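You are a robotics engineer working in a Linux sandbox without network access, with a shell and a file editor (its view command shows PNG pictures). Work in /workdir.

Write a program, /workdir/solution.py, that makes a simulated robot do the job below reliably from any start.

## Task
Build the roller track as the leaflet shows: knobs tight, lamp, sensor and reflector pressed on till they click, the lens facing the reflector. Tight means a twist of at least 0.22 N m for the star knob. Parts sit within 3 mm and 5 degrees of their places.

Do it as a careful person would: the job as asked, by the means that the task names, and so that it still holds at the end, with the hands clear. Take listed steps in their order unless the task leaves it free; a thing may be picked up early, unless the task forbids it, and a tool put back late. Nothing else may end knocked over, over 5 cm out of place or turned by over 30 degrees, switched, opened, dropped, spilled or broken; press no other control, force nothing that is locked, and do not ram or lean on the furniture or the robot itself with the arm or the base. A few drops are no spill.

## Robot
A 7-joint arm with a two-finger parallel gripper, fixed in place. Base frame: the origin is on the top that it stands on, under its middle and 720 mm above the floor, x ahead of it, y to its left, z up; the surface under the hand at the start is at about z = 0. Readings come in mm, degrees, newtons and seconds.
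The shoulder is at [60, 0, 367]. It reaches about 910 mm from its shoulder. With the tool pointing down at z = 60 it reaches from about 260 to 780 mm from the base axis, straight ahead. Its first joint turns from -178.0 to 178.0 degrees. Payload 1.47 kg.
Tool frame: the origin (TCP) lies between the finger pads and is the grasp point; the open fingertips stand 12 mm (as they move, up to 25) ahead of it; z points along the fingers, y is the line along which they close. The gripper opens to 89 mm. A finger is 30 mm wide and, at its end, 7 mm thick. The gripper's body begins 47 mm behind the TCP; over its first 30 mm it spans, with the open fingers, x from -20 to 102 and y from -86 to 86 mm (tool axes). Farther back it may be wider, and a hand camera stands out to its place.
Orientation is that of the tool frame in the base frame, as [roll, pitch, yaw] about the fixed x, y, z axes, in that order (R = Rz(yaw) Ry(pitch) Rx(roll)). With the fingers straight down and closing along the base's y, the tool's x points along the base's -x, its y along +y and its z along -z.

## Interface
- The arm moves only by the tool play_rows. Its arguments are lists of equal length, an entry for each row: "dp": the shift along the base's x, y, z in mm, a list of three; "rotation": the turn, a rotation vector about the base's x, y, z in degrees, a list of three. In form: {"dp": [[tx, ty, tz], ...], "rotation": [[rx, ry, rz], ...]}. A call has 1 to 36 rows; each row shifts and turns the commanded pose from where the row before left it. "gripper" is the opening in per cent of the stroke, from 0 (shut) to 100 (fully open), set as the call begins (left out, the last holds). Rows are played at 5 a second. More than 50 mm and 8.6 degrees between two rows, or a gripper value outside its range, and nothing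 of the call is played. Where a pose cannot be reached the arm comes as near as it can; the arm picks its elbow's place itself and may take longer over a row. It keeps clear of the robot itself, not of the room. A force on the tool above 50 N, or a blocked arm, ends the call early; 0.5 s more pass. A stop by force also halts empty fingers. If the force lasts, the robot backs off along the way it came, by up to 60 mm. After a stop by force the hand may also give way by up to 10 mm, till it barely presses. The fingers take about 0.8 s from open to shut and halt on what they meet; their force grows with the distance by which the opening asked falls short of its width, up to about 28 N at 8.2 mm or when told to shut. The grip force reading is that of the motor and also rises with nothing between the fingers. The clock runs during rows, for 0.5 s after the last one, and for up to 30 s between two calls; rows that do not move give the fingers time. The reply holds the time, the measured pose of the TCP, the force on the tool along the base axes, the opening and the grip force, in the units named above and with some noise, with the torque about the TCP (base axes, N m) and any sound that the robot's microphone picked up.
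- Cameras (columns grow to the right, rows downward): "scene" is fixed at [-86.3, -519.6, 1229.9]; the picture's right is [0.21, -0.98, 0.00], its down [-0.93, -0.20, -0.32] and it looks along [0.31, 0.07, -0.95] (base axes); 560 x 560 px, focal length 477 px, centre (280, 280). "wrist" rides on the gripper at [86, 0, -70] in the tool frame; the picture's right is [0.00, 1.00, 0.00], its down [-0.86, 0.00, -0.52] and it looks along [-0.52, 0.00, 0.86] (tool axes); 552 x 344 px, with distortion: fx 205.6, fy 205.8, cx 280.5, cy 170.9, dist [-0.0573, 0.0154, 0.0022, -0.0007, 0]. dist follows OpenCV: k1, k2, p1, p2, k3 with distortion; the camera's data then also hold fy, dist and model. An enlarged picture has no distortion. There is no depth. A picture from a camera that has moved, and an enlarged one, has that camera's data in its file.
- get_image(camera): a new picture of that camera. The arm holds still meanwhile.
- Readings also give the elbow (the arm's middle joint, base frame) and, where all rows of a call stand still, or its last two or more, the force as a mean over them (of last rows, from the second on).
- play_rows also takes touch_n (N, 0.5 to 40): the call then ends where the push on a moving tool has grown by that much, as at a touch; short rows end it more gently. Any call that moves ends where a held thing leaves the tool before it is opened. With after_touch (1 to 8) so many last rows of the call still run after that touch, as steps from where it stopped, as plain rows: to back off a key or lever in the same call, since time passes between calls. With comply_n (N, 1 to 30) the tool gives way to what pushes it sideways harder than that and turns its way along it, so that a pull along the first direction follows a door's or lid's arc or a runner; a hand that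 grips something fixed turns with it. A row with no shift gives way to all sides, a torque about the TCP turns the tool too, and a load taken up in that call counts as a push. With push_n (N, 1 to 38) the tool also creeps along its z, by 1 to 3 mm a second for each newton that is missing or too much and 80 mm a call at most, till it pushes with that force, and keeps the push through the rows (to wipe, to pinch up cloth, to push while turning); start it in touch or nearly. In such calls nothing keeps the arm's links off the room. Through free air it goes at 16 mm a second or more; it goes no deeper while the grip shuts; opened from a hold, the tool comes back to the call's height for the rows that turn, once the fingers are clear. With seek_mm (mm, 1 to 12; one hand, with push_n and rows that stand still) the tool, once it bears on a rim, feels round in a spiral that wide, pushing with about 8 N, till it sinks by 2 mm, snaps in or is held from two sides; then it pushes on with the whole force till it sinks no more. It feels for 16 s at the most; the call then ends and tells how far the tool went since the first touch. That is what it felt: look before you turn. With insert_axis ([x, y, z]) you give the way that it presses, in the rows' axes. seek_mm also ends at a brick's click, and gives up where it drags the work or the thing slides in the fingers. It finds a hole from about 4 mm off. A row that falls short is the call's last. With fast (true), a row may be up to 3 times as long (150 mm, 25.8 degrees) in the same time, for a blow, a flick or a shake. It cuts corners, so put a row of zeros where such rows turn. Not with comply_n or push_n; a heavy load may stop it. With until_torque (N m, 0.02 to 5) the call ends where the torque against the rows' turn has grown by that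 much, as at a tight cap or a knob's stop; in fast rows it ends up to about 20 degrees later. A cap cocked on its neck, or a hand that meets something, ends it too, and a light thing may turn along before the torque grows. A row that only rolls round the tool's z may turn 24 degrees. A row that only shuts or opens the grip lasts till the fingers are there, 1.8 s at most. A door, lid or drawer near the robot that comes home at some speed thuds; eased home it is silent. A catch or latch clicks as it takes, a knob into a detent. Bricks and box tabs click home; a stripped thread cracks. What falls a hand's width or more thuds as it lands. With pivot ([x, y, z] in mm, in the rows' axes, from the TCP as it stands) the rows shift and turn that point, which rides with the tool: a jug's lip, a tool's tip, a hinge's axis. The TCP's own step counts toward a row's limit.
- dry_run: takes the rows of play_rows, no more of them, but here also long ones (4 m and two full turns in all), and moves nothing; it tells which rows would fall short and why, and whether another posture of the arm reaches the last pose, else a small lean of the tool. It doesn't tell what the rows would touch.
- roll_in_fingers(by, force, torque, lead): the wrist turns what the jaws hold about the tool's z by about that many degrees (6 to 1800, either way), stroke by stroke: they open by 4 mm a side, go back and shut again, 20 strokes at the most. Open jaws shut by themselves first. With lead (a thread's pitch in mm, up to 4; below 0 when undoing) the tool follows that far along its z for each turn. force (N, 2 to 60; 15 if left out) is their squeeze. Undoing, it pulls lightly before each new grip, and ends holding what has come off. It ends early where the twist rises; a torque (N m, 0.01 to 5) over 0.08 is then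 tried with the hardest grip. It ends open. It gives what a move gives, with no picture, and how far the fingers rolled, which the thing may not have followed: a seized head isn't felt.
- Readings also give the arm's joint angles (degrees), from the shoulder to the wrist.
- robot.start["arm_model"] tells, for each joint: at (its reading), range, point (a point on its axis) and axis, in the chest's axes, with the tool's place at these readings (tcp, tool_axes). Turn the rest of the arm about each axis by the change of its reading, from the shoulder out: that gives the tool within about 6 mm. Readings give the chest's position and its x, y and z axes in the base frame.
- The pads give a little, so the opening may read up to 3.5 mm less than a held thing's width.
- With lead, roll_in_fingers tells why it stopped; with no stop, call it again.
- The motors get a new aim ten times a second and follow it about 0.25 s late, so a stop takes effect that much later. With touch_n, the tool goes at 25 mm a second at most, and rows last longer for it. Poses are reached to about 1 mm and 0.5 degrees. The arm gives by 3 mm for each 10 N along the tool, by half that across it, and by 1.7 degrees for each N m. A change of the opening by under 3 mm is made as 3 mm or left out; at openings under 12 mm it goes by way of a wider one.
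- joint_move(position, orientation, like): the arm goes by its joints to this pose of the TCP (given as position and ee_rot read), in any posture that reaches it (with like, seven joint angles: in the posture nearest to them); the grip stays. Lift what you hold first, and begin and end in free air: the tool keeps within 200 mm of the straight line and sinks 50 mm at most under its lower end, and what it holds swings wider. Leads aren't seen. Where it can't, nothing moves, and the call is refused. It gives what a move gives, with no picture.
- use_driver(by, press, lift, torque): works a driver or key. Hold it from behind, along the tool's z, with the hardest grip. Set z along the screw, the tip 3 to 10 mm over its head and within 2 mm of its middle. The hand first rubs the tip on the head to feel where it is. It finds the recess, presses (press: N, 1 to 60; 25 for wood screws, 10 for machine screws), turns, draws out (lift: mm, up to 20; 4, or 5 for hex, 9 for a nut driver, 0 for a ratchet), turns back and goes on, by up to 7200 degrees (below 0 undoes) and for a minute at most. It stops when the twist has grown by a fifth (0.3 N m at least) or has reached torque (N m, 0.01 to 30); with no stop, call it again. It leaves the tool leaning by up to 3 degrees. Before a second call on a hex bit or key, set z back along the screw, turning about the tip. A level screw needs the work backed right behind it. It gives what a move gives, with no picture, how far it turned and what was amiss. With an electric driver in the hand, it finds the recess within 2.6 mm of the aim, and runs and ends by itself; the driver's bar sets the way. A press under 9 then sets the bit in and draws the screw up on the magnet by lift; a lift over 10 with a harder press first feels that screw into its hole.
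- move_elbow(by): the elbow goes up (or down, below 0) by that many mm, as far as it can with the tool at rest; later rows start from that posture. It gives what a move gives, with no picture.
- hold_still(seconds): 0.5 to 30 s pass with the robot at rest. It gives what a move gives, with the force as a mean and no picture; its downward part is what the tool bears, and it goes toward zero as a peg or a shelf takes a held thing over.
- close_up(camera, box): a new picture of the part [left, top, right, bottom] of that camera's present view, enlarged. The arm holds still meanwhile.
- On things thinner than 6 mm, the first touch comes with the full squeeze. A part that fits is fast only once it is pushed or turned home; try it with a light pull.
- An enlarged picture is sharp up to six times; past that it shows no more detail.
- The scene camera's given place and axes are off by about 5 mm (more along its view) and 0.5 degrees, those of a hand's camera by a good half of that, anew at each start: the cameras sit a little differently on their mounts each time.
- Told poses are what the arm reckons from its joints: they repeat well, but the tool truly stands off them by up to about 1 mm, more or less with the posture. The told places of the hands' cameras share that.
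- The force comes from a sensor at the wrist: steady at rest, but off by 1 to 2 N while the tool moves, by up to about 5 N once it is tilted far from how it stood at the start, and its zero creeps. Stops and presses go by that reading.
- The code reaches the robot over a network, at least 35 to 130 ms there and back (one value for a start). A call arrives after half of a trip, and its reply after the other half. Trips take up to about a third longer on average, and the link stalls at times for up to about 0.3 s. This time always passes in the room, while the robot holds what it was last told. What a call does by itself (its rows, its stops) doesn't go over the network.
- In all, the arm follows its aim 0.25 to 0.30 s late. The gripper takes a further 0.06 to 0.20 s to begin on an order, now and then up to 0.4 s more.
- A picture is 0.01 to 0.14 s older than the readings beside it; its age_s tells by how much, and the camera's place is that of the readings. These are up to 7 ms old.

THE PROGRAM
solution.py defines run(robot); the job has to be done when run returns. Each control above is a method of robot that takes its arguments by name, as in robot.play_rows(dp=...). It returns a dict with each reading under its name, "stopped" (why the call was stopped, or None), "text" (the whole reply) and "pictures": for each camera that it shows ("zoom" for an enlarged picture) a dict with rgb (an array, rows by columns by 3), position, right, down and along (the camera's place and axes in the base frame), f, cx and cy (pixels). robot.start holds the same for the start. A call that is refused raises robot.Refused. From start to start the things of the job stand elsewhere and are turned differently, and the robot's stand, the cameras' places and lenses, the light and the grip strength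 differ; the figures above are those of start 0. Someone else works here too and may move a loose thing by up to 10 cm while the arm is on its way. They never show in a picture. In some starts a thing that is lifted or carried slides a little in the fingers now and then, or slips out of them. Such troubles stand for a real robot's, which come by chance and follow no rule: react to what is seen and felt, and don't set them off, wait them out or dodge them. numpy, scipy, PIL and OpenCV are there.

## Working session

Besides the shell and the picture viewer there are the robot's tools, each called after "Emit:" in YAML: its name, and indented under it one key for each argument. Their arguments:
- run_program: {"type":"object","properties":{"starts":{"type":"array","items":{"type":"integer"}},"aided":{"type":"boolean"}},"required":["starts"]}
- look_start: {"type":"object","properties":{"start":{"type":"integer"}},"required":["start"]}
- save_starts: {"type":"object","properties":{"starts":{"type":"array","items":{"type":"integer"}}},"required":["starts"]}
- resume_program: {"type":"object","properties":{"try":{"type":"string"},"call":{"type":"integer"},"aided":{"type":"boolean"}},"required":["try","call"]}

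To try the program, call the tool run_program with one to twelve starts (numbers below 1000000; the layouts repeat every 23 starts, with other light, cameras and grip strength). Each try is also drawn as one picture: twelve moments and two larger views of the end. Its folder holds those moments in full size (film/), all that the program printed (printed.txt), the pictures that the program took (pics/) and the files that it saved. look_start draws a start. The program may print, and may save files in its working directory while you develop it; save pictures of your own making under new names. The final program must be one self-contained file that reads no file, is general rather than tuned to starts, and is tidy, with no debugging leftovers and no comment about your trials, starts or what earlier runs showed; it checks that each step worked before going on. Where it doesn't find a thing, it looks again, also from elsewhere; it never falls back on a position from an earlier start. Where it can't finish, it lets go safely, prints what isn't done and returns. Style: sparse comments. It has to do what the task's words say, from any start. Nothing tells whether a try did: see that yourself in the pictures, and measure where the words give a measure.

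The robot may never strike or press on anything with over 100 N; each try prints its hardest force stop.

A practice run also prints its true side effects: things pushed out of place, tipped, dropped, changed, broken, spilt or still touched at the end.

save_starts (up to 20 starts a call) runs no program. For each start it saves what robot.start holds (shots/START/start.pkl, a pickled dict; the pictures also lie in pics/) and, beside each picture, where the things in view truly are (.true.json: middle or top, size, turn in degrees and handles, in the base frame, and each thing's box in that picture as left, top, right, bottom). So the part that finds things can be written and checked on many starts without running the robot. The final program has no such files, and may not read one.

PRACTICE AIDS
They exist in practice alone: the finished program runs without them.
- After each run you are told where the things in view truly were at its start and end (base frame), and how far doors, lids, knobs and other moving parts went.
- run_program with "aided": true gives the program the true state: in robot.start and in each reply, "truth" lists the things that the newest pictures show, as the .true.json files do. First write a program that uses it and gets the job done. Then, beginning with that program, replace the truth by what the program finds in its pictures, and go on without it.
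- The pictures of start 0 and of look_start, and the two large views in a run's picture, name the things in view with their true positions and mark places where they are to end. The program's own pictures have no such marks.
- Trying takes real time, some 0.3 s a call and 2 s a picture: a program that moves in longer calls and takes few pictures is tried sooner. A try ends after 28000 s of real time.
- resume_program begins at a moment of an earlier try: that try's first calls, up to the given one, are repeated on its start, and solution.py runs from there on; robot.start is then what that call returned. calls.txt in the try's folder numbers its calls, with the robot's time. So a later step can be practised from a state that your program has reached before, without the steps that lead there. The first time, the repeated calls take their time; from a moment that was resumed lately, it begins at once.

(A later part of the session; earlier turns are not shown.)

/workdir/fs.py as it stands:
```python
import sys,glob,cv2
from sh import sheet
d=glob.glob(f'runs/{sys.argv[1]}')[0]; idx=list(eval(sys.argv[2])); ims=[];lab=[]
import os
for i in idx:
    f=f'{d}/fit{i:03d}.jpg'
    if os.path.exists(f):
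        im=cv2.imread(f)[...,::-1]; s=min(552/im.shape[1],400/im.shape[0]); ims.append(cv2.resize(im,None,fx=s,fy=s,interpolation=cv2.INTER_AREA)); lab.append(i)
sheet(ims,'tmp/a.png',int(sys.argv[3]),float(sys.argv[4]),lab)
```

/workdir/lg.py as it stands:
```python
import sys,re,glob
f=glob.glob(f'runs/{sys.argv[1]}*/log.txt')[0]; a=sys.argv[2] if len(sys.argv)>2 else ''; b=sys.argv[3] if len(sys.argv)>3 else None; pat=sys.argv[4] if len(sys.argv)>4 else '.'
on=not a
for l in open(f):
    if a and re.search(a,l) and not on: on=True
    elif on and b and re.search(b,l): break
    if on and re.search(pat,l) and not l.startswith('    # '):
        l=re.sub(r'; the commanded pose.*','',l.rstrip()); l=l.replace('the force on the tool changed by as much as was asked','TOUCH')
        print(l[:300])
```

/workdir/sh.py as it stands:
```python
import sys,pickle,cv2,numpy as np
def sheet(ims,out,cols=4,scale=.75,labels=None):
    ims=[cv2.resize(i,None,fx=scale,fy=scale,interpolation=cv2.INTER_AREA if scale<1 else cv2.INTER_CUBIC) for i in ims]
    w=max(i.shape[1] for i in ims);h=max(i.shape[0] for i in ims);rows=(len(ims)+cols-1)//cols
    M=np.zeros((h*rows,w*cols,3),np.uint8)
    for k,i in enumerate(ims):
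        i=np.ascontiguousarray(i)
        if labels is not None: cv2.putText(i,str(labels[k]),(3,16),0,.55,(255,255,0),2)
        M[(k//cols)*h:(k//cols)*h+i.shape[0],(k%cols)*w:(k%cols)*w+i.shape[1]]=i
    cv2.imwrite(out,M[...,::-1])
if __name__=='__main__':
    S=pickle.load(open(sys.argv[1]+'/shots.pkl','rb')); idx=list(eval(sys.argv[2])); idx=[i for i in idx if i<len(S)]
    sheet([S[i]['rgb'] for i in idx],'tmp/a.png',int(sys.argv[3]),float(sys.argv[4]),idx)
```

View /workdir/runs/014_start7/film.png

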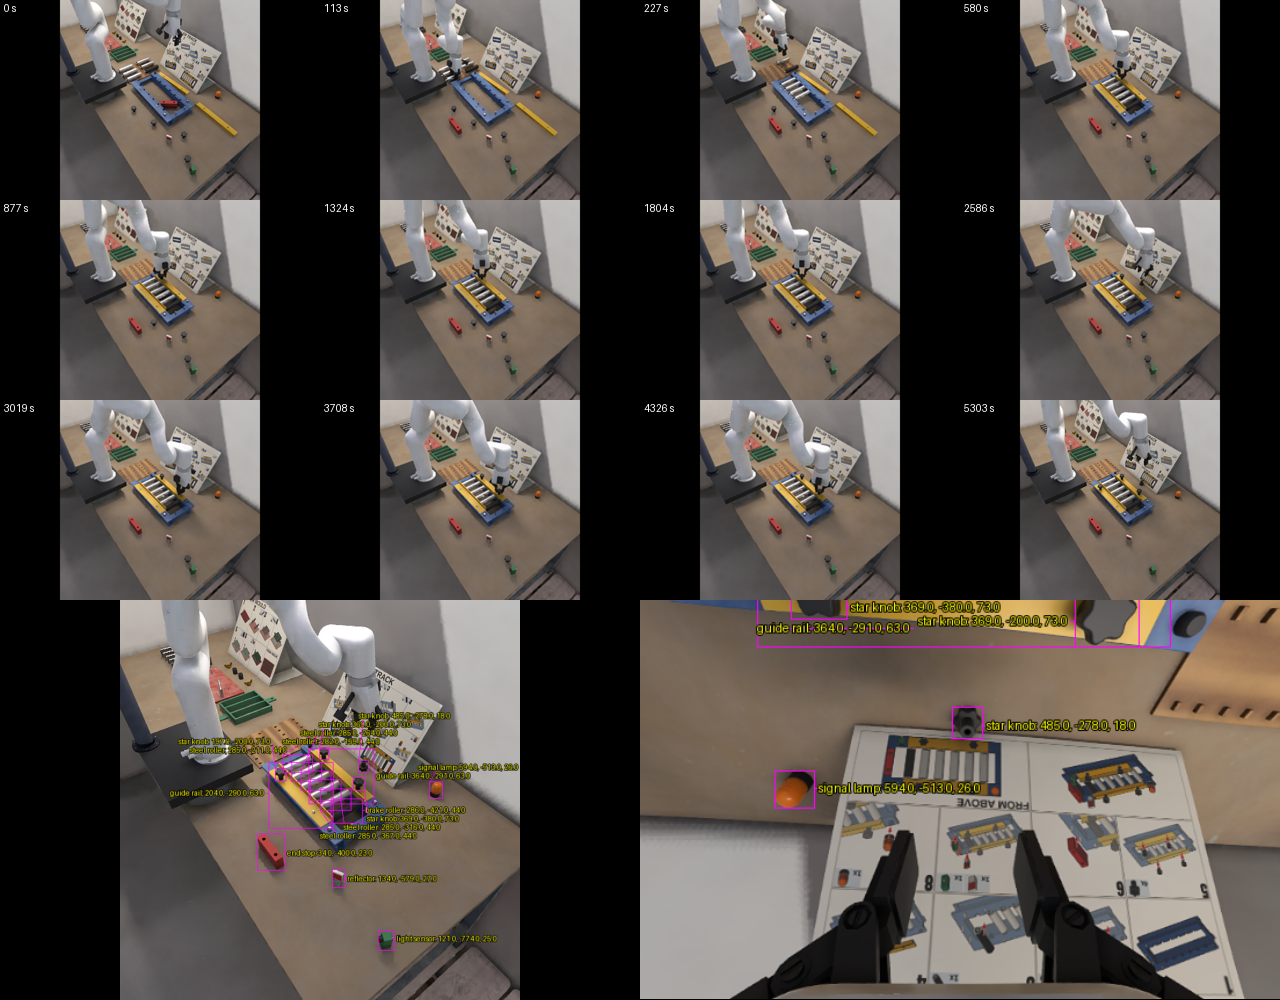

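```bash
cd /workdir && python3 lg.py 014 'STEP 8' 'STEP 9' | sed -n '10,50p' | cut -c1-260; echo ...; python3 lg.py 014 'STEP 8' 'STEP 9' | tail -24 | cut -c1-260
```

```text
    . 352.7 play_ [0.0 0.0 0.0] {'gripper': 0.0} p[90.3 -288.5 46.5] r[-179.8 -0.2 -173.6] F[-0.15 0.26 0.75] T[-0.06 -0.04 0.0] w30.1/28.0 q[-91 16 1 162 -22 1 106]
    . 354.9 play_ [0.0 0.0 75.0] {} p[90.7 -288.7 121.7] r[-179.8 -0.2 -173.5] F[-0.2 0.1 0.2] T[-0.03 -0.04 0.01] w30.1/27.5 q[-102 -6 19 166 5 20 86]
    . 356.0 hold_  {'seconds': 0.5} p[90.7 -288.8 121.6] r[-179.8 -0.2 -173.6] F[-0.14 0.18 0.24] T[-0.02 -0.02 0.0] w30.1/27.6 q[-102 -6 19 166 5 20 86]
  in hand star knob change [-0.  0.  0.] score 0.73
  in hand star knob change [-1.6  1.7  0.2] score 0.79
    . 360.6 play_ [144.2 9.4 28.4] {} p[235.4 -279.0 149.9] r[179.7 -0.3 -39.7] F[-0.1 -0.2 0.2] T[0.03 -0.02 -0.01] w30.1/28.2 q[-74 -6 16 158 3 27 -20]
    . 364.8 play_ [134.4 80.6 -13.3] {} p[369.0 -197.8 136.4] r[179.8 0.0 90.3] F[0.0 0.3 0.6] T[-0.04 -0.01 0.01] w30.1/27.4 q[-54 4 20 150 -3 26 -121]
    . 365.9 hold_  {'seconds': 0.5} p[369.0 -198.1 136.8] r[179.8 0.1 90.2] F[0.01 0.18 0.39] T[-0.04 0.0 0.01] w30.1/27.7 q[-54 4 20 150 -3 26 -121]
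  in hand star knob change [ 0.8  0.  -0. ] score 0.67
  in hand star knob change [ -4.3   5.3 -18.8] score 0.59
    . 367.0 play_ [0.4 -1.5 -10.1] {} p[369.3 -199.5 126.8] r[179.8 0.0 90.2] F[-0.1 0.5 0.3] T[-0.08 -0.02 0.01] w30.1/27.7 q[-53 6 20 150 -5 24 -120]
    . 367.8 play_ [0.1 -0.1 -8.1] {} p[370.1 -200.2 118.8] r[-179.8 -0.2 90.2] F[-0.1 0.2 0.5] T[-0.02 -0.02 -0.01] w30.1/27.7 q[-53 8 19 150 -6 23 -119]
    . 369.6 play_ [-0.7 0.6 -22.1] {'touch_n': 4} p[369.6 -199.8 108.8] r[-179.8 -0.3 90.2] F[0.3 0.3 0.8] T[-0.01 0.06 0.0] w30.1/28.4 q[-53 10 18 150 -8 22 -117] stopped in row 6: TOUCH
  touch [0.05934726 0.00742627 7.13299934]
    . 376.4 play_ [0.5 1.6 0.0] {'push_n': 5 'comply_n': 2 'insert_axis': [0 0 -1]} p[369.5 -199.9 108.0] r[-179.8 -0.2 -149.5] F[-1.8 1.5 4.7] T[-0.07 -0.03 0.03] w30.1/27.8 q[-13 10 -18 150 8 21 111]
    . 378.0 play_ [0.0 0.0 0.0] {'gripper': 49.6} p[369.5 -199.8 108.0] r[-179.7 -0.2 -149.7] F[-0.05 0.09 0.67] T[-0.02 -0.03 0.0] w44.0/0.1 q[-13 10 -18 150 8 21 111]
    . 380.8 play_ [-1.0 1.3 0.0] {'fast': True} p[369.1 -198.5 106.9] r[-179.9 0.1 90.4] F[-0.3 0.1 0.6] T[-0.02 -0.05 0.0] w44.0/0.0 q[-47 10 13 150 -7 21 -118]
    . 381.6 play_ [0.3 -0.3 -3.7] {} p[369.1 -198.9 103.4] r[-179.9 0.1 90.1] F[-0.1 0.4 0.6] T[-0.07 -0.02 -0.01] w44.0/0.2 q[-47 10 13 150 -7 20 -118]
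    . 382.8 play_ [0.0 0.0 0.0] {'gripper': 0.0} p[369.4 -198.9 103.5] r[-180.0 0.1 90.1] F[0.2 0.33 0.88] T[-0.05 -0.05 -0.01] w30.1/27.9 q[-47 10 13 150 -7 20 -118]
    . 389.4 play_ [0.0 0.1 -0.7] {'until_torque': 0.1} p[368.7 -200.1 103.0] r[-179.9 -0.1 -150.2] F[-1.1 -2.8 0.5] T[-0.03 0.02 0.01] w30.1/27.8 q[-10 11 -21 150 11 20 109]
  turned 480 twist 0.01 width 30.1
    . 390.4 play_ [0.0 0.0 0.0] {'gripper': 49.6} p[369.4 -198.7 103.1] r[-179.9 -0.1 -149.7] F[-0.41 -0.67 0.43] T[-0.03 0.01 0.0] w43.5/0.0 q[-10 11 -21 150 11 20 109]
    . 393.2 play_ [0.1 -0.2 0.0] {'fast': True} p[369.0 -198.8 102.8] r[-179.9 -0.1 90.5] F[-0.4 0.4 0.4] T[-0.06 -0.08 0.01] w43.5/0.1 q[-48 10 14 150 -7 20 -118]
    . 394.1 play_ [0.4 -0.0 0.4] {} p[369.9 -198.5 103.9] r[-179.9 -0.1 90.3] F[0.4 0.0 0.5] T[-0.02 0.06 -0.01] w43.5/0.0 q[-47 10 14 150 -7 20 -118]
    . 395.8 play_ [0.0 0.0 0.0] {'gripper': 0.0} p[369.6 -198.6 103.9] r[-179.9 -0.1 90.3] F[-0.43 0.06 0.77] T[-0.01 0.05 0.0] w30.1/27.7 q[-47 10 14 150 -7 20 -118]
    . 402.4 play_ [-0.5 -0.2 -0.7] {'until_torque': 0.1} p[368.3 -200.1 103.1] r[-179.7 -0.2 -149.6] F[-1.5 -3.6 0.2] T[-0.2 0.07 0.03] w30.1/27.5 q[-10 11 -20 150 10 20 109]
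  turned 720 twist 0.03 width 30.1
    . 403.6 play_ [0.0 0.0 0.0] {'gripper': 49.6} p[369.6 -198.7 104.1] r[-179.7 -0.1 -149.6] F[-0.32 -0.83 -0.14] T[-0.08 0.0 0.0] w43.5/0.0 q[-10 11 -20 150 10 20 110]
    . 406.6 play_ [-0.2 -0.4 0.0] {'fast': True} p[369.4 -199.4 103.8] r[-179.9 0.1 90.6] F[-0.1 0.2 0.2] T[-0.03 -0.01 -0.01] w43.5/0.0 q[-47 10 13 150 -7 20 -118]
    . 407.4 play_ [-0.0 0.6 -0.6] {} p[369.3 -198.3 102.6] r[-179.9 0.1 90.5] F[-0.2 0.2 0.4] T[-0.02 -0.03 0.0] w43.5/0.1 q[-47 10 13 150 -7 20 -118]
    . 409.2 play_ [0.0 0.0 0.0] {'gripper': 0.0} p[369.4 -198.6 102.7] r[179.9 -0.2 90.4] F[-0.14 0.46 0.64] T[-0.12 0.08 -0.01] w30.1/27.8 q[-47 10 13 150 -6 20 -118]
    . 416.6 play_ [-0.2 -0.3 -0.7] {'until_torque': 0.1} p[368.4 -200.4 102.4] r[-179.8 -0.3 -149.4] F[-1.3 -3.3 0.2] T[-0.14 0.01 0.01] w30.1/27.1 q[-10 11 -21 150 11 20 108]
  turned 960 twist 0.01 width 30.1
    . 417.8 play_ [0.0 0.0 0.0] {'gripper': 49.6} p[369.3 -198.8 103.3] r[-179.8 -0.2 -148.9] F[-0.3 -0.54 -0.25] T[-0.06 -0.03 0.0] w43.5/0.0 q[-9 11 -21 150 11 20 108]
    . 420.6 play_ [0.1 0.0 0.0] {'fast': True} p[369.6 -199.2 103.0] r[-180.0 0.0 91.0] F[-0.3 0.2 0.4] T[-0.04 -0.06 -0.01] w43.5/0.0 q[-47 11 13 150 -7 20 -118]
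    . 421.4 play_ [-0.2 0.4 0.2] {} p[368.8 -198.4 102.9] r[180.0 0.0 90.7] F[-0.2 0.1 0.4] T[-0.02 -0.03 -0.01] w43.5/0.0 q[-47 10 13 150 -7 20 -118]
    . 422.6 play_ [0.0 0.0 0.0] {'gripper': 0.0} p[369.4 -198.4 103.1] r[180.0 0.0 90.7] F[0.28 0.18 0.56] T[-0.02 -0.02 0.01] w30.1/28.1 q[-47 10 13 150 -7 20 -118]
    . 429.2 play_ [-0.4 -0.6 -0.7] {'until_torque': 0.1} p[368.4 -200.6 102.3] r[-179.8 -0.4 -149.4] F[-0.5 -2.8 0.2] T[-0.22 -0.17 0.0] w30.1/27.9 q[-10 11 -21 150 10 20 109]
  turned 1200 twist 0.0 width 30.1
    . 430.2 play_ [0.0 0.0 0.0] {'gripper': 49.6} p[369.4 -198.9 103.4] r[-180.0 0.1 -149.0] F[0.05 -0.62 -0.21] T[0.0 0.05 -0.01] w43.5/0.1 q[-10 11 -21 150 11 20 108]
    . 433.0 play_ [-0.1 0.1 0.0] {'fast': True} p[368.7 -199.5 102.9] r[179.9 -0.1 91.1] F[0.0 0.2 0.5] T[-0.04 0.0 0.0] w43.5/0.1 q[-48 10 13 150 -7 20 -119]
...
    . 2508.8 play_ [0.7 -0.9 -0.0] {'until_torque': 0.1} p[382.3 -187.5 101.6] r[180.0 1.0 42.5] F[0.2 2.3 1.6] T[0.22 -0.09 -0.23] w30.4/27.7 q[-27 11 -2 149 -1 20 -71] stopped in row 1: the torque grew by the amount asked
  turned 3171 twist -0.23 width 30.4
    . 2509.7 play_ [0.8 -0.9 -0.0] {'until_torque': 0.1} p[383.1 -187.1 101.8] r[179.9 0.8 41.9] F[2.2 1.9 0.1] T[-0.03 -0.24 -0.26] w30.4/27.4 q[-28 11 -2 149 -1 20 -71] stopped in row 1: the torque grew by the amount asked
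  turned 3171 twist -0.26 width 30.4
    . 2510.6 play_ [0.8 -1.0 -0.0] {'until_torque': 0.1} p[383.6 -186.7 101.9] r[179.9 0.6 41.4] F[1.0 2.0 0.7] T[-0.07 -0.35 -0.24] w30.4/27.8 q[-28 11 -2 149 0 20 -71] stopped in row 1: the torque grew by the amount asked
  turned 3172 twist -0.24 width 30.4
    . 2511.5 play_ [0.8 -1.0 -0.0] {'until_torque': 0.1} p[384.4 -186.2 101.9] r[-180.0 0.4 41.0] F[1.2 1.7 0.3] T[-0.01 -0.32 -0.23] w30.1/27.2 q[-28 11 -2 149 0 20 -71] stopped in row 1: the torque grew by the amount asked
  turned 3172 twist -0.23 width 30.1
    . 2512.4 play_ [0.8 -1.1 -0.0] {'until_torque': 0.1} p[385.1 -185.5 102.0] r[180.0 0.3 40.5] F[0.6 2.8 1.4] T[0.07 -0.18 -0.25] w30.1/28.3 q[-28 11 -2 149 0 20 -70] stopped in row 1: the torque grew by the amount asked
  turned 3173 twist -0.25 width 30.1
    . 2513.3 play_ [0.9 -1.1 -0.0] {'until_torque': 0.1} p[386.5 -185.3 102.1] r[179.9 0.0 39.8] F[2.7 1.6 0.4] T[0.08 -0.24 -0.28] w28.5/27.4 q[-28 11 -2 149 1 20 -70] stopped in row 1: the torque grew by the amount asked
  turned 3173 twist -0.28 width 28.5
    . 2514.1 play_ [0.9 -1.2 -0.0] {'until_torque': 0.1} p[389.0 -186.3 102.2] r[-180.0 0.0 36.1] F[4.3 2.8 0.6] T[0.13 -0.31 -0.23] w25.6/27.5 q[-27 12 -2 148 1 20 -66]
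  turned 3177 twist -0.23 width 25.6
    . 2517.6 play_ [-39.9 -24.1 -0.5] {'until_torque': 0.1} p[389.6 -222.2 106.8] r[-179.2 -1.4 -45.8] F[-0.5 -1.1 0.4] T[0.06 -0.14 -0.01] w0.0/21.8 q[-17 13 -16 145 12 21 3] stopped in row 11: the held thing left the tool
  turned 3259 twist -0.01 width 0.0
    . 2518.4 play_ [-1.7 -1.4 -0.0] {'until_torque': 0.1} p[388.6 -223.1 107.1] r[-179.2 -1.5 -49.6] F[1.3 -1.4 0.1] T[0.05 -0.21 -0.03] w0.0/21.9 q[-16 13 -17 145 12 20 6]
  turned 3263 twist -0.03 width 0.0
    . 2521.6 play_ [-45.7 8.2 -0.3] {'until_torque': 0.1} p[342.2 -214.4 107.2] r[-179.1 -1.5 -146.8] F[-1.0 -0.4 0.5] T[0.06 -0.15 -0.02] w0.0/22.6 q[6 10 -40 153 14 20 101]
  turned 3360 twist -0.02 width 0.0
    . 2523.0 play_ [0.0 0.0 0.0] {'gripper': 47.2} p[342.0 -214.4 107.1] r[-179.2 -1.6 -146.8] F[-0.79 -0.44 0.53] T[0.07 -0.1 -0.02] w42.4/0.1 q[6 10 -40 153 14 20 101]
    . 2524.8 play_ [0.9 1.6 60.0] {} p[343.8 -213.4 166.8] r[-179.1 -1.5 -146.8] F[-1.3 -0.2 0.2] T[0.02 -0.18 -0.02] w42.4/0.0 q[9 -6 -46 152 -11 32 119]
    . 2525.8 hold_  {'seconds': 0.5} p[343.7 -213.3 166.5] r[-179.2 -1.6 -146.8] F[-0.96 -0.26 0.27] T[0.04 -0.12 -0.03] w42.4/0.0 q[9 -6 -46 152 -11 32 119]
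  confirm star knob off [ 0.3  0.8  0.   0.   0.  18.1] quality 0.58 tones 0.78
```

```bash
cd /workdir && python3 lg.py 014 'STEP 9' 'TROUBLE' | cut -c1-280 | tail -32; grep -n "picture" runs/014_start7/log.txt | wc -l; ls runs/014_start7 | tr '\n' ' '
```

```text
STEP 9 star knob calls 2652 t 2525.8
  grasp star knob cost -0.0 hold [ 0.  0. 28.] open 52 direct True z [ 0.  0. -1.]
    . 2528.7 play_ [-213.4 -230.8 -44.8] {'gripper': 58.4} p[129.5 -443.5 121.6] r[179.8 0.2 -143.0] F[-1.2 -0.2 0.6] T[0.02 -0.16 -0.03] w52.5/0.2 q[-36 25 -43 132 31 34 39]
    . 2529.7 move_  {'by': 200} p[129.9 -444.0 122.0] r[179.8 0.1 -143.0] F[-0.9 -0.3 0.7] T[0.04 -0.13 -0.02] w52.5/0.0 q[-44 22 -36 132 24 32 44]  {'out of reach approached as far as the arm can': 'row 1'}
    . 2530.8 hold_  {'seconds': 0.5} p[129.9 -444.0 122.0] r[179.8 0.1 -143.0] F[-0.88 -0.53 0.76] T[0.1 -0.11 -0.03] w52.5/0.1 q[-44 22 -36 132 24 32 44]
  sight star knob [ 130.3 -445.    17.5] moved [-0.5 -0.7 -0.   0.   0.   0.2] score 0.74
  grasp star knob cost -0.1 hold [ 0.  0. 28.] open 52 direct True z [ 0.  0. -1.]
    . 2531.9 play_ [0.4 -1.0 -0.3] {'gripper': 58.4} p[130.8 -444.5 121.7] r[-179.7 0.3 -142.5] F[-0.8 -0.2 0.4] T[0.02 -0.11 -0.02] w52.5/0.1 q[-44 22 -35 132 25 32 43]
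    . 2533.9 play_ [-0.5 -0.5 -30.0] {'touch_n': 6} p[129.5 -445.1 90.9] r[179.8 0.1 -142.6] F[-1.1 -0.3 0.5] T[0.05 -0.17 -0.03] w52.5/0.0 q[-47 27 -31 131 30 29 40]
    . 2536.4 play_ [0.8 0.1 -44.2] {'touch_n': 6} p[131.1 -445.5 47.3] r[179.9 -0.4 -143.0] F[-0.6 -0.5 0.5] T[0.07 -0.09 -0.02] w52.5/0.0 q[-52 34 -25 129 36 23 36]
    . 2537.8 play_ [0.0 0.0 0.0] {'gripper': 0.0} p[131.2 -445.6 47.6] r[179.9 -0.4 -143.0] F[-0.74 -0.55 0.62] T[0.07 -0.1 -0.03] w30.1/28.0 q[-52 34 -25 129 36 23 36]
    . 2540.0 play_ [0.0 0.0 75.0] {} p[131.1 -445.7 122.6] r[180.0 -0.4 -143.0] F[-0.8 -0.5 0.1] T[0.07 -0.12 -0.02] w30.1/27.7 q[-43 22 -36 132 25 32 44]
    . 2541.1 hold_  {'seconds': 0.5} p[130.9 -445.3 122.1] r[179.9 -0.4 -143.0] F[-0.77 -0.63 -0.08] T[0.07 -0.1 -0.02] w30.1/28.3 q[-43 22 -36 132 25 32 44]
  in hand star knob change [0.8 0.  0. ] score 0.95
  in hand star knob change [-1.2  2.2  0.5] score 0.99
    . 2548.2 play_ [238.7 65.7 14.6] {} p[369.5 -379.5 136.5] r[-179.8 0.1 75.4] F[-0.8 -0.7 0.2] T[0.09 -0.12 -0.03] w30.1/27.7 q[-54 21 3 124 -2 35 -125]
    . 2549.2 hold_  {'seconds': 0.5} p[369.4 -379.3 136.2] r[-179.8 0.1 75.3] F[-0.73 -0.45 0.12] T[0.02 -0.08 -0.02] w30.1/28.1 q[-54 21 3 124 -2 35 -124]
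  in hand star knob change [1.3 0.  0. ] score 0.45
  in hand star knob change [ -3.5   5.2 -18.6] score 0.58
    . 2550.9 play_ [-0.8 -4.4 -4.7] {} p[369.2 -384.2 132.2] r[179.7 -18.6 75.5] F[-0.6 -0.6 0.7] T[0.06 -0.05 -0.02] w30.1/27.6 q[-64 30 8 110 12 53 -140]
    . 2551.7 play_ [-0.6 0.5 -8.7] {} p[368.2 -383.9 123.6] r[-179.6 -18.3 74.7] F[-1.2 -0.7 1.3] T[0.04 -0.15 -0.06] w30.1/27.2 q[-64 31 8 111 12 52 -140]
    . 2554.5 play_ [0.4 0.2 -22.1] {'touch_n': 4} p[369.0 -382.0 103.7] r[179.7 -19.1 75.6] F[-0.1 1.2 0.9] T[0.12 -0.12 -0.04] w30.1/27.6 q[-64 33 9 110 12 50 -141] stopped in row 10: TOUCH
  touch [ 0.77509697  2.11444265 -2.72287225]
    . 2561.2 play_ [4.0 4.0 0.0] {'push_n': 5 'comply_n': 2 'insert_axis': [0 0 -1]} p[374.0 -380.1 102.6] r[-177.2 -20.9 -165.7] F[-0.5 -2.1 5.8] T[0.0 -0.2 -0.01] w30.1/27.9 q[16 63 -66 112 46 56 93]
    . 2562.9 play_ [0.0 0.0 0.0] {'gripper': 49.6} p[374.1 -379.9 102.7] r[-177.1 -20.9 -165.9] F[-1.01 -0.23 0.34] T[0.06 -0.2 -0.01] w44.0/0.1 q[16 63 -66 112 46 56 94]
    . 2565.9 play_ [-7.3 -2.1 0.0] {'fast': True} p[365.9 -379.1 98.6] r[-177.8 -20.9 74.6] F[-0.7 -0.4 1.1] T[0.02 -0.08 -0.04] w44.0/0.1 q[-89 41 36 108 -11 53 -124]
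    . 2567.5 play_ [4.0 0.3 4.6] {} p[369.2 -377.9 103.3] r[179.8 0.1 74.5] F[-0.6 -0.4 0.4] T[0.07 -0.08 -0.04] w44.0/0.0 q[-79 29 28 124 -25 32 -108]
    . 2568.9 play_ [0.0 0.0 0.0] {'gripper': 0.0} p[370.0 -378.8 103.4] r[179.7 0.2 74.5] F[-0.86 -0.67 0.55] T[0.08 -0.11 -0.02] w0.0/23.0 q[-79 29 28 124 -25 32 -108]
114
calls.txt film film.png fit024.jpg fit025.jpg fit026.jpg fit027.jpg fit028.jpg fit029.jpg fit030.jpg fit031.jpg fit032.jpg fit033.jpg fit034.jpg fit035.jpg fit036.jpg fit037.jpg fit038.jpg fit039.jpg fit040.jpg fit041.jpg fit042.jpg fit043.jpg fit044.jpg fit045.jpg fit046.jpg fit047.jpg fit048.jpg fit049.jpg fit050.jpg fit051.jpg fit052.jpg fit053.jpg fit054.jpg fit055.jpg fit056.jpg fit057.jpg fit058.jpg fit059.jpg fit060.jpg fit061.jpg fit062.jpg fit063.jpg fit064.jpg fit065.jpg fit070.jpg fit075.jpg fit076.jpg fit077.jpg fit078.jpg fit079.jpg fit080.jpg fit081.jpg fit082.jpg fit083.jpg fit088.jpg fit093.jpg fit098.jpg fit103.jpg fit108.jpg fit113.jpg log.txt pics printed.txt shots.pkl solution.py state00.pkl state01.pkl state02.pkl state03.pkl state04.pkl state05.pkl state06.pkl state07.pkl state08.pkl state09.pkl state10.pkl state11.pkl 
```

```bash
cd /workdir && python3 lg.py 014 'STEP 8' 'STEP 9' 'until_torque' | sed 's/play_.*{.until_torque.: 0.1}//; s/q\[.*\]//; s/stopped in row/ROW/; s/: the torque grew.*//' | sed -n '6,45p' | cut -c1-200; python3 lg.py 014 'STEP 10' 'STEP 11' 'turned' | awk '{printf "%s:%s:%s ", $2,$4,$6}' | cut -c1-3500
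```

```text
    . 456.7  p[369.3 -199.8 103.0] r[-179.9 -0.1 -149.1] F[-0.1 -4.1 0.6] T[-0.2 -0.18 0.03] w30.1/27.9 
    . 469.8  p[368.7 -200.1 102.5] r[-179.6 -0.3 -148.6] F[0.1 -2.6 0.0] T[-0.04 -0.03 0.03] w30.4/27.6 
    . 482.5  p[368.7 -200.2 103.3] r[-179.8 -0.4 -148.3] F[-1.0 -4.1 0.6] T[-0.02 0.0 0.09] w30.4/28.1 
    . 489.8  p[369.4 -198.8 103.3] r[179.8 0.1 84.5] F[-0.3 0.5 0.7] T[-0.03 0.02 -0.09] w30.4/28.2  ROW 3
    . 490.8  p[369.4 -198.8 103.3] r[179.8 0.1 83.0] F[-0.1 0.3 0.2] T[-0.02 0.0 -0.12] w30.4/27.6  ROW 1
    . 491.7  p[369.4 -198.8 103.3] r[179.8 0.1 81.9] F[0.3 -0.1 0.4] T[-0.08 -0.06 -0.13] w30.4/27.6  ROW 1
    . 492.6  p[369.4 -198.8 103.3] r[179.8 0.1 81.4] F[0.4 0.1 0.1] T[0.07 -0.07 -0.14] w30.4/28.2  ROW 1
    . 493.5  p[369.4 -198.8 103.2] r[179.8 0.1 80.9] F[-0.1 0.9 0.7] T[-0.1 -0.01 -0.09] w30.4/27.9  ROW 1
    . 494.4  p[369.5 -198.8 103.2] r[179.8 0.1 79.9] F[-0.3 0.3 0.6] T[0.11 -0.1 -0.16] w30.4/28.1  ROW 1
    . 495.2  p[369.5 -198.8 103.2] r[179.9 0.1 79.1] F[0.4 0.3 0.4] T[0.14 -0.02 -0.17] w30.4/27.5  ROW 1
    . 496.1  p[369.5 -198.7 103.2] r[179.9 0.1 78.6] F[0.0 -0.1 0.4] T[0.17 -0.06 -0.15] w30.1/28.3  ROW 1
    . 497.0  p[369.5 -198.8 103.2] r[179.9 0.1 77.7] F[-0.4 1.0 0.5] T[-0.1 0.02 -0.14] w30.1/28.3  ROW 1
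    . 497.9  p[369.5 -198.8 103.2] r[179.8 0.1 76.9] F[-0.1 0.6 0.9] T[-0.16 0.09 -0.08] w30.1/28.4  ROW 1
    . 498.8  p[369.5 -198.7 103.2] r[179.8 0.2 76.0] F[0.0 0.1 -0.2] T[-0.08 -0.09 -0.21] w30.1/27.9  ROW 1
    . 499.7  p[369.5 -198.7 103.2] r[179.9 0.2 75.1] F[0.0 -0.3 0.9] T[0.17 -0.09 -0.11] w30.1/27.9  ROW 1
    . 500.6  p[369.6 -198.7 103.2] r[179.9 0.2 74.6] F[0.4 0.5 0.2] T[-0.16 0.04 -0.21] w30.1/28.2  ROW 1
    . 501.5  p[369.6 -198.7 103.2] r[179.9 0.2 73.7] F[0.4 0.6 0.1] T[-0.16 0.07 -0.18] w30.1/28.4  ROW 1
    . 502.4  p[369.6 -198.7 103.2] r[179.9 0.2 73.0] F[-0.5 0.5 0.4] T[0.08 -0.13 -0.21] w30.1/27.8  ROW 1
    . 503.3  p[369.6 -198.7 103.2] r[179.9 0.2 72.1] F[-0.2 0.9 0.4] T[-0.15 0.06 -0.2] w30.1/28.0  ROW 1
    . 504.2  p[369.6 -198.7 103.2] r[179.9 0.3 71.3] F[0.0 0.1 0.8] T[0.11 0.02 -0.23] w30.1/27.9  ROW 1
    . 505.1  p[369.6 -198.7 103.2] r[179.9 0.3 70.7] F[-0.2 0.5 0.7] T[-0.09 -0.04 -0.23] w30.1/28.2  ROW 1
    . 506.0  p[369.7 -198.7 103.2] r[179.9 0.3 70.0] F[0.4 0.0 0.4] T[0.06 -0.21 -0.26] w30.1/27.6  ROW 1
    . 506.9  p[369.7 -198.7 103.2] r[179.9 0.3 69.3] F[-0.4 0.5 0.9] T[0.14 -0.07 -0.17] w30.1/28.2  ROW 1
    . 507.8  p[369.7 -198.7 103.2] r[179.9 0.3 68.4] F[-0.4 0.3 0.5] T[0.17 -0.11 -0.28] w30.1/27.7  ROW 1
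    . 508.7  p[369.7 -198.7 103.2] r[179.9 0.3 67.9] F[-1.0 0.8 1.3] T[-0.07 -0.02 -0.28] w30.1/27.8  ROW 1
    . 509.6  p[369.7 -198.7 103.2] r[179.9 0.3 67.1] F[0.5 0.2 0.3] T[0.02 -0.17 -0.28] w30.1/27.7  ROW 1
    . 510.5  p[369.7 -198.7 103.2] r[179.9 0.3 66.3] F[0.5 -0.2 0.3] T[0.08 -0.24 -0.28] w30.1/28.1  ROW 1
    . 511.4  p[369.7 -198.7 103.2] r[179.9 0.3 65.7] F[-0.3 0.4 0.2] T[0.09 -0.15 -0.28] w30.1/28.3  ROW 1
    . 512.3  p[369.8 -198.7 103.2] r[179.9 0.3 65.1] F[0.5 0.2 0.1] T[-0.11 -0.16 -0.31] w30.1/27.8  ROW 1
    . 513.2  p[369.8 -198.7 103.2] r[179.9 0.4 64.3] F[1.7 0.0 0.4] T[0.06 -0.06 -0.23] w30.1/27.4  ROW 1
    . 514.1  p[369.8 -198.7 103.2] r[179.9 0.4 63.6] F[-0.7 1.0 1.0] T[0.09 -0.11 -0.27] w30.1/27.6  ROW 1
    . 515.0  p[369.8 -198.7 103.2] r[179.9 0.4 62.8] F[0.8 0.3 0.0] T[0.0 -0.15 -0.24] w30.1/28.0  ROW 1
    . 515.9  p[369.8 -198.7 103.2] r[179.9 0.4 62.2] F[-0.3 0.9 1.3] T[-0.04 0.13 -0.22] w30.1/28.0  ROW 1
    . 516.8  p[369.8 -198.7 103.2] r[179.9 0.4 61.6] F[0.5 0.4 0.4] T[0.03 -0.1 -0.26] w30.1/27.8  ROW 1
    . 517.7  p[369.9 -198.7 103.2] r[179.9 0.4 60.7] F[0.0 0.6 1.5] T[0.13 0.08 -0.27] w30.1/27.3  ROW 1
    . 518.6  p[369.9 -198.7 103.2] r[180.0 0.4 60.1] F[-0.3 1.0 2.2] T[-0.08 0.22 -0.21] w30.1/27.6  ROW 1
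    . 519.5  p[369.9 -198.7 103.2] r[-180.0 0.4 59.5] F[0.6 0.1 0.3] T[0.03 -0.12 -0.36] w30.1/27.8  ROW 1
    . 520.4  p[369.9 -198.7 103.2] r[180.0 0.4 58.8] F[0.1 0.7 0.3] T[-0.16 -0.17 -0.26] w30.1/28.3  ROW 1
    . 521.3  p[369.9 -198.7 103.2] r[180.0 0.4 58.0] F[0.8 0.0 0.3] T[-0.06 -0.02 -0.35] w30.1/27.9  ROW 1
    . 522.2  p[369.9 -198.7 103.2] r[-180.0 0.4 57.3] F[0.5 0.2 0.4] T[0.0 -0.06 -0.41] w30.1/28.1  ROW 1
360:0.0:30.1 540:0.01:30.1 720:-0.01:30.1 900:0.01:30.1 1080:0.02:30.1 1260:0.0:30.1 1440:0.01:30.1 1620:0.02:30.1 1800:-0.02:30.1 1980:0.01:30.1 2160:0.04:30.1 2171:-0.11:30.1 2172:-0.11:30.1 2173:-0.11:30.1 2173:-0.11:30.1 2174:-0.17:30.1 2174:-0.17:30.1 2175:-0.21:30.1 2176:-0.18:30.1 2177:-0.08:30.1 2177:-0.2:30.1 2178:-0.22:30.1 2178:-0.21:30.1 2179:-0.23:30.1 2179:-0.16:30.1 2180:-0.18:30.1 2181:-0.2:30.1 2181:-0.27:30.1 2182:-0.28:30.1 2183:-0.14:30.1 2183:-0.22:30.1 2184:-0.19:30.1 2185:-0.23:30.1 2186:-0.26:30.1 2186:-0.18:30.1 2187:-0.21:30.1 2188:-0.25:30.1 2189:-0.29:30.1 2189:-0.36:30.1 2190:-0.32:30.1 2191:-0.24:30.1 2191:-0.28:30.1 2192:-0.35:30.1 2192:-0.24:30.1 2193:-0.43:30.1 2194:-0.41:30.1 2194:-0.4:30.1 2195:-0.34:30.1 2196:-0.35:30.1 2196:-0.35:30.1 2197:-0.33:30.1 2198:-0.29:30.1 2198:-0.33:30.1 2199:-0.39:30.1 2200:-0.29:30.1 2200:-0.42:30.1 2201:-0.29:30.1 2201:-0.32:30.1 2202:-0.39:30.1 2202:-0.32:30.1 2203:-0.29:30.1 2203:-0.31:30.1 2204:-0.31:30.1 2205:-0.28:30.1 2205:-0.28:30.1 2206:-0.28:30.1 2207:-0.26:30.1 2207:-0.29:30.4 2208:-0.24:30.1 2208:-0.24:30.1 2209:-0.27:30.4 2209:-0.26:30.4 2210:-0.25:30.4 2210:-0.24:30.4 2211:-0.23:30.4 2211:-0.2:30.4 2212:-0.2:30.4 2212:-0.13:30.4 2212:-0.1:30.4 2213:-0.03:30.4 2213:-0.14:30.4 2213:-0.17:30.4 2213:-0.01:30.4 2213:-0.12:30.4 2213:-0.05:30.4 2213:-0.09:30.4 2214:-0.02:30.4 2214:-0.1:30.4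 2214:0.01:30.4 2214:-0.1:30.4 2214:-0.11:30.4 2214:-0.03:30.4 2214:-0.02:30.4 2214:-0.01:30.4 2215:-0.06:30.4 2215:-0.05:30.4 2215:-0.01:30.4 2215:0.02:30.4 2215:-0.02:30.4 2215:-0.08:30.4 2215:0.0:30.4 2215:-0.09:30.4 2215:-0.02:30.4 2215:-0.05:30.4 2215:0.0:30.4 2215:-0.03:30.4 2215:-0.13:30.4 2216:-0.06:30.4 2216:-0.03:30.4 2216:-0.06:30.4 2216:-0.02:30.4 2216:-0.08:30.4 2216:-0.09:30.4 2216:-0.13:30.4 2216:0.0:30.4 2216:-0.1:30.4 2216:-0.01:30.4 2216:-0.04:30.4 2216:0.0:30.4 2217:0.02:30.4 2217:-0.06:30.4 2217:-0.07:30.4 2217:0.04:30.4 2217:-0.08:30.4 2217:-0.01:30.4 2217:-0.02:30.4 2217:0.01:30.4 2217:-0.04:30.4 2218:-0.08:30.4 2217:0.05:30.4 2218:-0.05:30.4 2218:-0.03:30.4 2218:-0.01:30.4 2218:-0.03:30.4 2218:-0.05:30.4 2218:-0.09:30.4 2218:-0.07:30.4 2218:0.0:30.4 2218:-0.07:30.4 2218:-0.1:30.4 2218:0.0:30.4 2218:-0.02:30.4 2218:-0.04:30.4 2218:-0.04:30.4 2219:-0.1:30.4 2219:-0.03:30.4 2219:-0.12:30.4 2219:0.0:30.4 2219:0.0:30.4 2219:-0.06:30.4 2219:0.01:30.4 2219:-0.03:30.4 2219:-0.03:30.4 2219:-0.08:30.4 2219:-0.08:30.4 2219:0.01:30.4 2219:-0.09:30.4 2220:-0.06:30.4 2220:-0.02:30.4 2220:0.0:30.4 2220:-0.1:30.4 2220:0.01:30.4 2220:-0.01:30.4 2220:-0.03:30.4 2220:-0.03:30.4 2220:-0.08:30.4 2220:-0.1:30.4 2220:-0.03:30.4 2220:-0.07:30.4 2221:-0.13:30.4 2221:-0.05:30.4 2221:-0.03:30.4 2221:-0.06:30.4 2221:0.04:30.4 2221:-0.11:30.4 2221:0.02:30.4 2221:-0.08:30.4 2221:-0.05:30.4 2221:-0.03:30.4 2221:-0.01:30.4 2221:-0.07:30.4 2221:-0.14:30.4 2221:-0.16:30.4 2221:-0.09:30.4 2222:-0.12:30.4 2222:-0.03:30.4 2222:-0.03:30.4 2222:-0.01:30.4 2222:-0.01:30.4 2222:-0.03:30.4 2222:-0.01:30.4 2222:-0.09:30.4 2222:0.02:30.4 2222:0.0:30.4 2222:-0.07:30.4 2223:-0.02:30.4 2223:-0.07:30.4 2223:-0.05:30.4 2223:-0.01:30.4 2223:0.02:30.4 2223:0.01:30.4 2223:-0.09:30.4 2223:0.01:30.4 2223:-0.1:30.4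 2223:-0.05:30.4 2223:0.02:30.4 2223:-0.08:30.4 2223:-0.08:30.4 2223:0.0:30.4 2223:-0.02:30.4 2223:-0.11:30.4 2223:-0.09:30.4 2224:-0.05:30.4 2224:-0.09:30.4 2224:-0.13:30.4 2224:0.03:30.4 2224:-0.17:30.4 2224:-0.13:30.4 2224:0.03:30.4 2224:-0.09:30.4 2224:-0.1:30.4 2224:-0.09:30.4 2224:0.02:30.4 222
```

```bash
cd /workdir && cat exp5.py | head -80; python3 lg.py 013 '' '' 'until_torque|turned' | sed 's/q\[.*\]//; s/stopped in row/ROW/; s/: the torque grew.*//' | tail -30 | cut -c1-220
```

```text
def run(robot):
    import traceback
    job, first = restore(robot, '/workdir/runs/009_start7/state08.pkl')
    arm, w = job.arm, job.world
    arm.mount[:] = twist([-0.2,-1.45,-1.5,0.16,-0.07,0.06]); w.frame = flat(283.6,-289.2,0,-89.95)
    for t in w.things:
        if t.fitted: t.T = w.frame @ min((p for k,p,_ in STEPS if k==t.kind), key=lambda p: norm((w.frame@p)[:3,3]-t.T[:3,3]))
    def roll(deg, per=8, lead=0, **o):
        n = int(np.ceil(abs(deg)/per)); z = arm.T[:3,2]
        return arm.rows([z*lead*deg/360/n]*n, [z*deg/n]*n, **o)
    def pull():
        z = arm.T[2,3]
        arm.rows([[0,0,1]]*5, touch_n=40); arm.wait(); log('PULL', arm.force, arm.T[2,3]-z); arm.rows([[0,0,-1]]*4)
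    try:
      for k,(off,tilt) in zip((8,9,10,11), ((0,0),(2,0),(-3.5,0),(0,4))):
        kind, place, lead_in = STEPS[k]; log('STEP', k, off, tilt)
        thing = min([t for t in w.things if t.kind == kind and not t.fitted], key=lambda t: norm(t.centre - arm.T[:3, 3]))
        job.pick(thing, w.frame @ place)
        target = w.frame @ place
        Ts = [V for V in w.variants(kind, job.in_hand, target) if w.posture(V) is not None]
        T = min(Ts, key=lambda V: abs(w.posture(V)[6] + 130))
        job.travel(shifted(T, 41 * Z)); arm.wait(); job.refit_frame(place)
        T = min(w.variants(kind, job.in_hand, shifted(target, off*X) @ pose((0,0,13)) @ pose(R=turn(X,tilt)) @ pose((0,0,-13))), key=lambda V: row_count(V, arm.T, 1e3))
        for above in (12, 3): arm.follow([shifted(T, (lead_in + above) * Z)], 10)
        arm.follow([shifted(T, -3 * Z)], 2, touch_n=3)
        bottom = lambda: (arm.T @ job.in_hand)[:3,3].round(1)
        log("  error", untwist(inv(T) @ arm.T).round(2), 'bottom', bottom(), target[:3,3])
        arm.rows([STILL]*5, push_n=9, seek_mm=4); log("  pushed", bottom(), arm.state['text'].split('chest axes')[1][50:])
        for i in range(2):
            roll(120, push_n=5, comply_n=2); log("  turned", 120*i+120, bottom(), arm.force)
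            pull()
        axis = bottom()[:2] if 0 else target[:2,3]
        for i in range(16):
            arm.grip(44)
            G = flat(*axis, 78.5 + tip_depth(30), heading(arm.T[:3,0])) @ pose(R=DOWN)
            if i == 0: arm.follow([G], 10)
            roll(-240, 24)
            G = flat(*axis, 78.5 + tip_depth(30), heading(arm.T[:3,0])) @ pose(R=DOWN); arm.follow([G], 10)
            arm.grip(0)
            stop = roll(240, 8, 1, until_torque=0.1); log("  stroke", i, arm.T[:3,3], arm.force, arm.state['torque'], arm.width, arm.joints.round())
            if stop: break
        arm.wait()
        for i in range(12 if k != 11 else 30):
            if arm.joints[6] > 150: arm.grip(44); roll(-120, 24); arm.grip(0)
            log('  TQ', i, arm.state['torque'], arm.state['ee_rot'], arm.width, arm.state.get('heard'))
            if k != 11 and abs(arm.state['torque'][2]) > 0.45: break
            roll(3); h = arm.state.get('heard'); arm.wait()
            if h: log('  heard', h)
        job.release(14); thing.fitted = True; thing.T = w.frame @ place
        v = arm.look(put(thing.T, corners((-30,30),(-30,30),(0,50)))); show(v, [])
    except Exception:
        log(traceback.format_exc()); print(traceback.format_exc()[-600:])
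    dump()
    . 595.9 play_ [0.0 -0.0 -0.7] {'until_torque': 0.1} p[368.7 -379.7 102.8] r[-179.6 -0.1 -164.1] F[0.2 -2.2 0.7] T[0.2 0.17 0.0] w30.1/27.8 
    . 609.5 play_ [-0.0 0.0 -0.7] {'until_torque': 0.1} p[369.5 -379.9 102.6] r[-179.7 0.0 -163.8] F[0.4 -0.8 0.1] T[-0.07 -0.11 -0.03] w30.1/28.5 
    . 623.5 play_ [-0.0 -0.0 -0.7] {'until_torque': 0.1} p[368.3 -380.2 101.7] r[179.9 -0.2 -164.3] F[-1.7 -1.6 0.8] T[-0.02 -0.07 0.03] w30.1/27.5 
    . 639.6 play_ [0.0 0.0 -0.7] {'until_torque': 0.1} p[369.3 -379.6 102.3] r[-179.8 0.2 -164.2] F[1.9 -2.7 0.3] T[-0.03 -0.01 0.04] w30.1/28.0 
    . 653.5 play_ [0.0 0.0 -0.7] {'until_torque': 0.1} p[368.8 -379.9 102.5] r[-179.7 0.2 -164.3] F[0.0 -1.9 0.0] T[-0.02 -0.07 0.02] w30.1/28.0 
    . 666.8 play_ [0.0 0.0 -0.7] {'until_torque': 0.1} p[368.7 -380.2 102.2] r[179.9 0.2 -164.3] F[-0.3 -4.1 -0.2] T[-0.15 0.06 0.03] w30.1/27.3 
    . 680.6 play_ [0.0 0.0 -0.7] {'until_torque': 0.1} p[368.9 -379.9 101.6] r[-179.8 -0.2 -164.3] F[-0.9 -3.5 -0.3] T[0.0 -0.09 0.07] w30.1/27.9 
    . 687.5 play_ [0.0 0.0 -0.7] {'until_torque': 0.1} p[369.9 -379.5 103.8] r[179.8 -0.3 70.0] F[-0.2 -0.1 0.3] T[0.01 -0.04 -0.09] w30.1/28.0  ROW 3
  turned 120 [ 197.2 -199.7   61. ] [-3.3 -2.   5.5]
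  turned 240 [ 197.8 -200.4   60.5] [-2.2  0.5  5.4]
    . 769.4 play_ [0.0 0.0 -0.7] {'until_torque': 0.1} p[197.0 -200.2 103.5] r[-179.9 -0.1 -165.2] F[-2.3 -4.0 0.5] T[-0.2 -0.01 0.02] w30.1/28.3 
    . 784.3 play_ [-0.0 -0.0 -0.7] {'until_torque': 0.1} p[197.2 -199.9 102.8] r[-179.6 -0.7 -165.2] F[-0.9 -8.6 -1.6] T[0.18 -0.01 -0.04] w30.1/28.5 
    . 799.7 play_ [0.0 -0.0 -0.7] {'until_torque': 0.1} p[197.1 -200.0 103.0] r[-179.6 -0.5 -165.0] F[-0.7 -5.5 -0.2] T[0.23 0.03 -0.05] w30.1/27.6 
    . 813.4 play_ [-0.0 0.0 -0.7] {'until_torque': 0.1} p[196.9 -200.1 102.4] r[179.9 0.0 -164.8] F[-1.2 -4.1 0.2] T[0.03 -0.12 -0.02] w30.1/28.1 
    . 827.0 play_ [-0.0 0.0 -0.7] {'until_torque': 0.1} p[197.5 -200.1 102.6] r[179.9 0.0 -164.6] F[-0.8 1.7 0.1] T[-0.15 -0.28 -0.05] w30.1/27.8 
    . 840.4 play_ [0.0 -0.0 -0.7] {'until_torque': 0.1} p[197.1 -200.2 102.6] r[-179.8 0.0 -164.9] F[-1.9 -3.7 0.3] T[0.0 -0.14 0.01] w30.1/27.4 
    . 855.9 play_ [-0.0 -0.0 -0.7] {'until_torque': 0.1} p[196.6 -200.5 102.9] r[-180.0 0.0 -165.0] F[-2.4 -3.1 -0.2] T[0.01 -0.08 -0.01] w30.1/27.4 
    . 870.4 play_ [0.0 0.0 -0.7] {'until_torque': 0.1} p[196.5 -200.5 102.5] r[179.9 0.3 -164.8] F[-1.9 -4.2 0.0] T[-0.11 0.02 0.06] w30.1/27.8 
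    . 878.1 play_ [-0.0 0.0 -0.7] {'until_torque': 0.1} p[197.5 -199.4 103.3] r[180.0 0.0 73.1] F[-0.5 -0.4 0.1] T[0.04 -0.17 -0.1] w30.1/28.1  ROW 2
  turned 120 [ 197.7 -379.    58.4] [ 0.1 -1.   5.9]
  turned 240 [ 200.1 -381.2   58. ] [-2.7 -0.6  3.6]
    . 961.2 play_ [-0.0 -0.0 -0.7] {'until_torque': 0.1} p[196.4 -379.8 102.8] r[-179.8 -0.3 175.8] F[-2.5 -4.6 0.2] T[0.14 0.05 -0.01] w30.1/27.3 
    . 974.0 play_ [0.0 -0.0 -0.7] {'until_torque': 0.1} p[196.9 -380.0 102.6] r[-179.6 -0.2 176.3] F[0.0 -4.0 0.0] T[0.06 -0.04 0.02] w30.1/27.5 
    . 986.6 play_ [0.0 0.0 -0.7] {'until_torque': 0.1} p[197.5 -380.1 102.6] r[-179.7 0.1 176.5] F[-0.7 0.4 0.0] T[0.04 -0.07 -0.03] w30.1/27.8 
    . 999.2 play_ [0.0 -0.0 -0.7] {'until_torque': 0.1} p[197.0 -379.9 102.4] r[-179.9 -0.1 176.0] F[-0.4 -2.9 -0.1] T[0.0 -0.15 0.02] w30.1/27.8 
    . 1012.6 play_ [0.0 0.0 -0.7] {'until_torque': 0.1} p[197.1 -379.8 103.1] r[-179.8 0.0 176.5] F[-1.6 -2.8 -0.2] T[-0.03 0.02 0.0] w30.1/27.6 
    . 1025.9 play_ [-0.0 0.0 -0.7] {'until_torque': 0.1} p[197.3 -380.2 102.8] r[180.0 -0.3 176.3] F[-1.5 -4.4 -0.1] T[0.05 -0.17 0.02] w30.1/28.0 
    . 1038.9 play_ [0.0 0.0 -0.7] {'until_torque': 0.1} p[196.4 -380.0 103.0] r[180.0 0.2 176.1] F[-0.8 -3.8 0.2] T[0.04 -0.13 0.02] w30.1/28.2 
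    . 1053.3 play_ [0.0 0.0 -0.7] {'until_torque': 0.1} p[196.3 -380.0 102.6] r[180.0 0.3 176.3] F[-2.2 -3.6 0.3] T[0.04 -0.14 0.05] w30.1/27.8 
    . 1060.6 play_ [0.0 0.0 -0.7] {'until_torque': 0.1} p[197.8 -379.5 102.6] r[179.7 -0.3 48.2] F[-0.6 0.2 0.4] T[-0.05 -0.12 -0.01] w30.1/27.4  ROW 3
```

```bash
cd /workdir && python3 fs.py 014_start7 '[60,61,64,65,77,78,81,82,28,29,32,33]' 4 0.6
```

```text
(no output)
```

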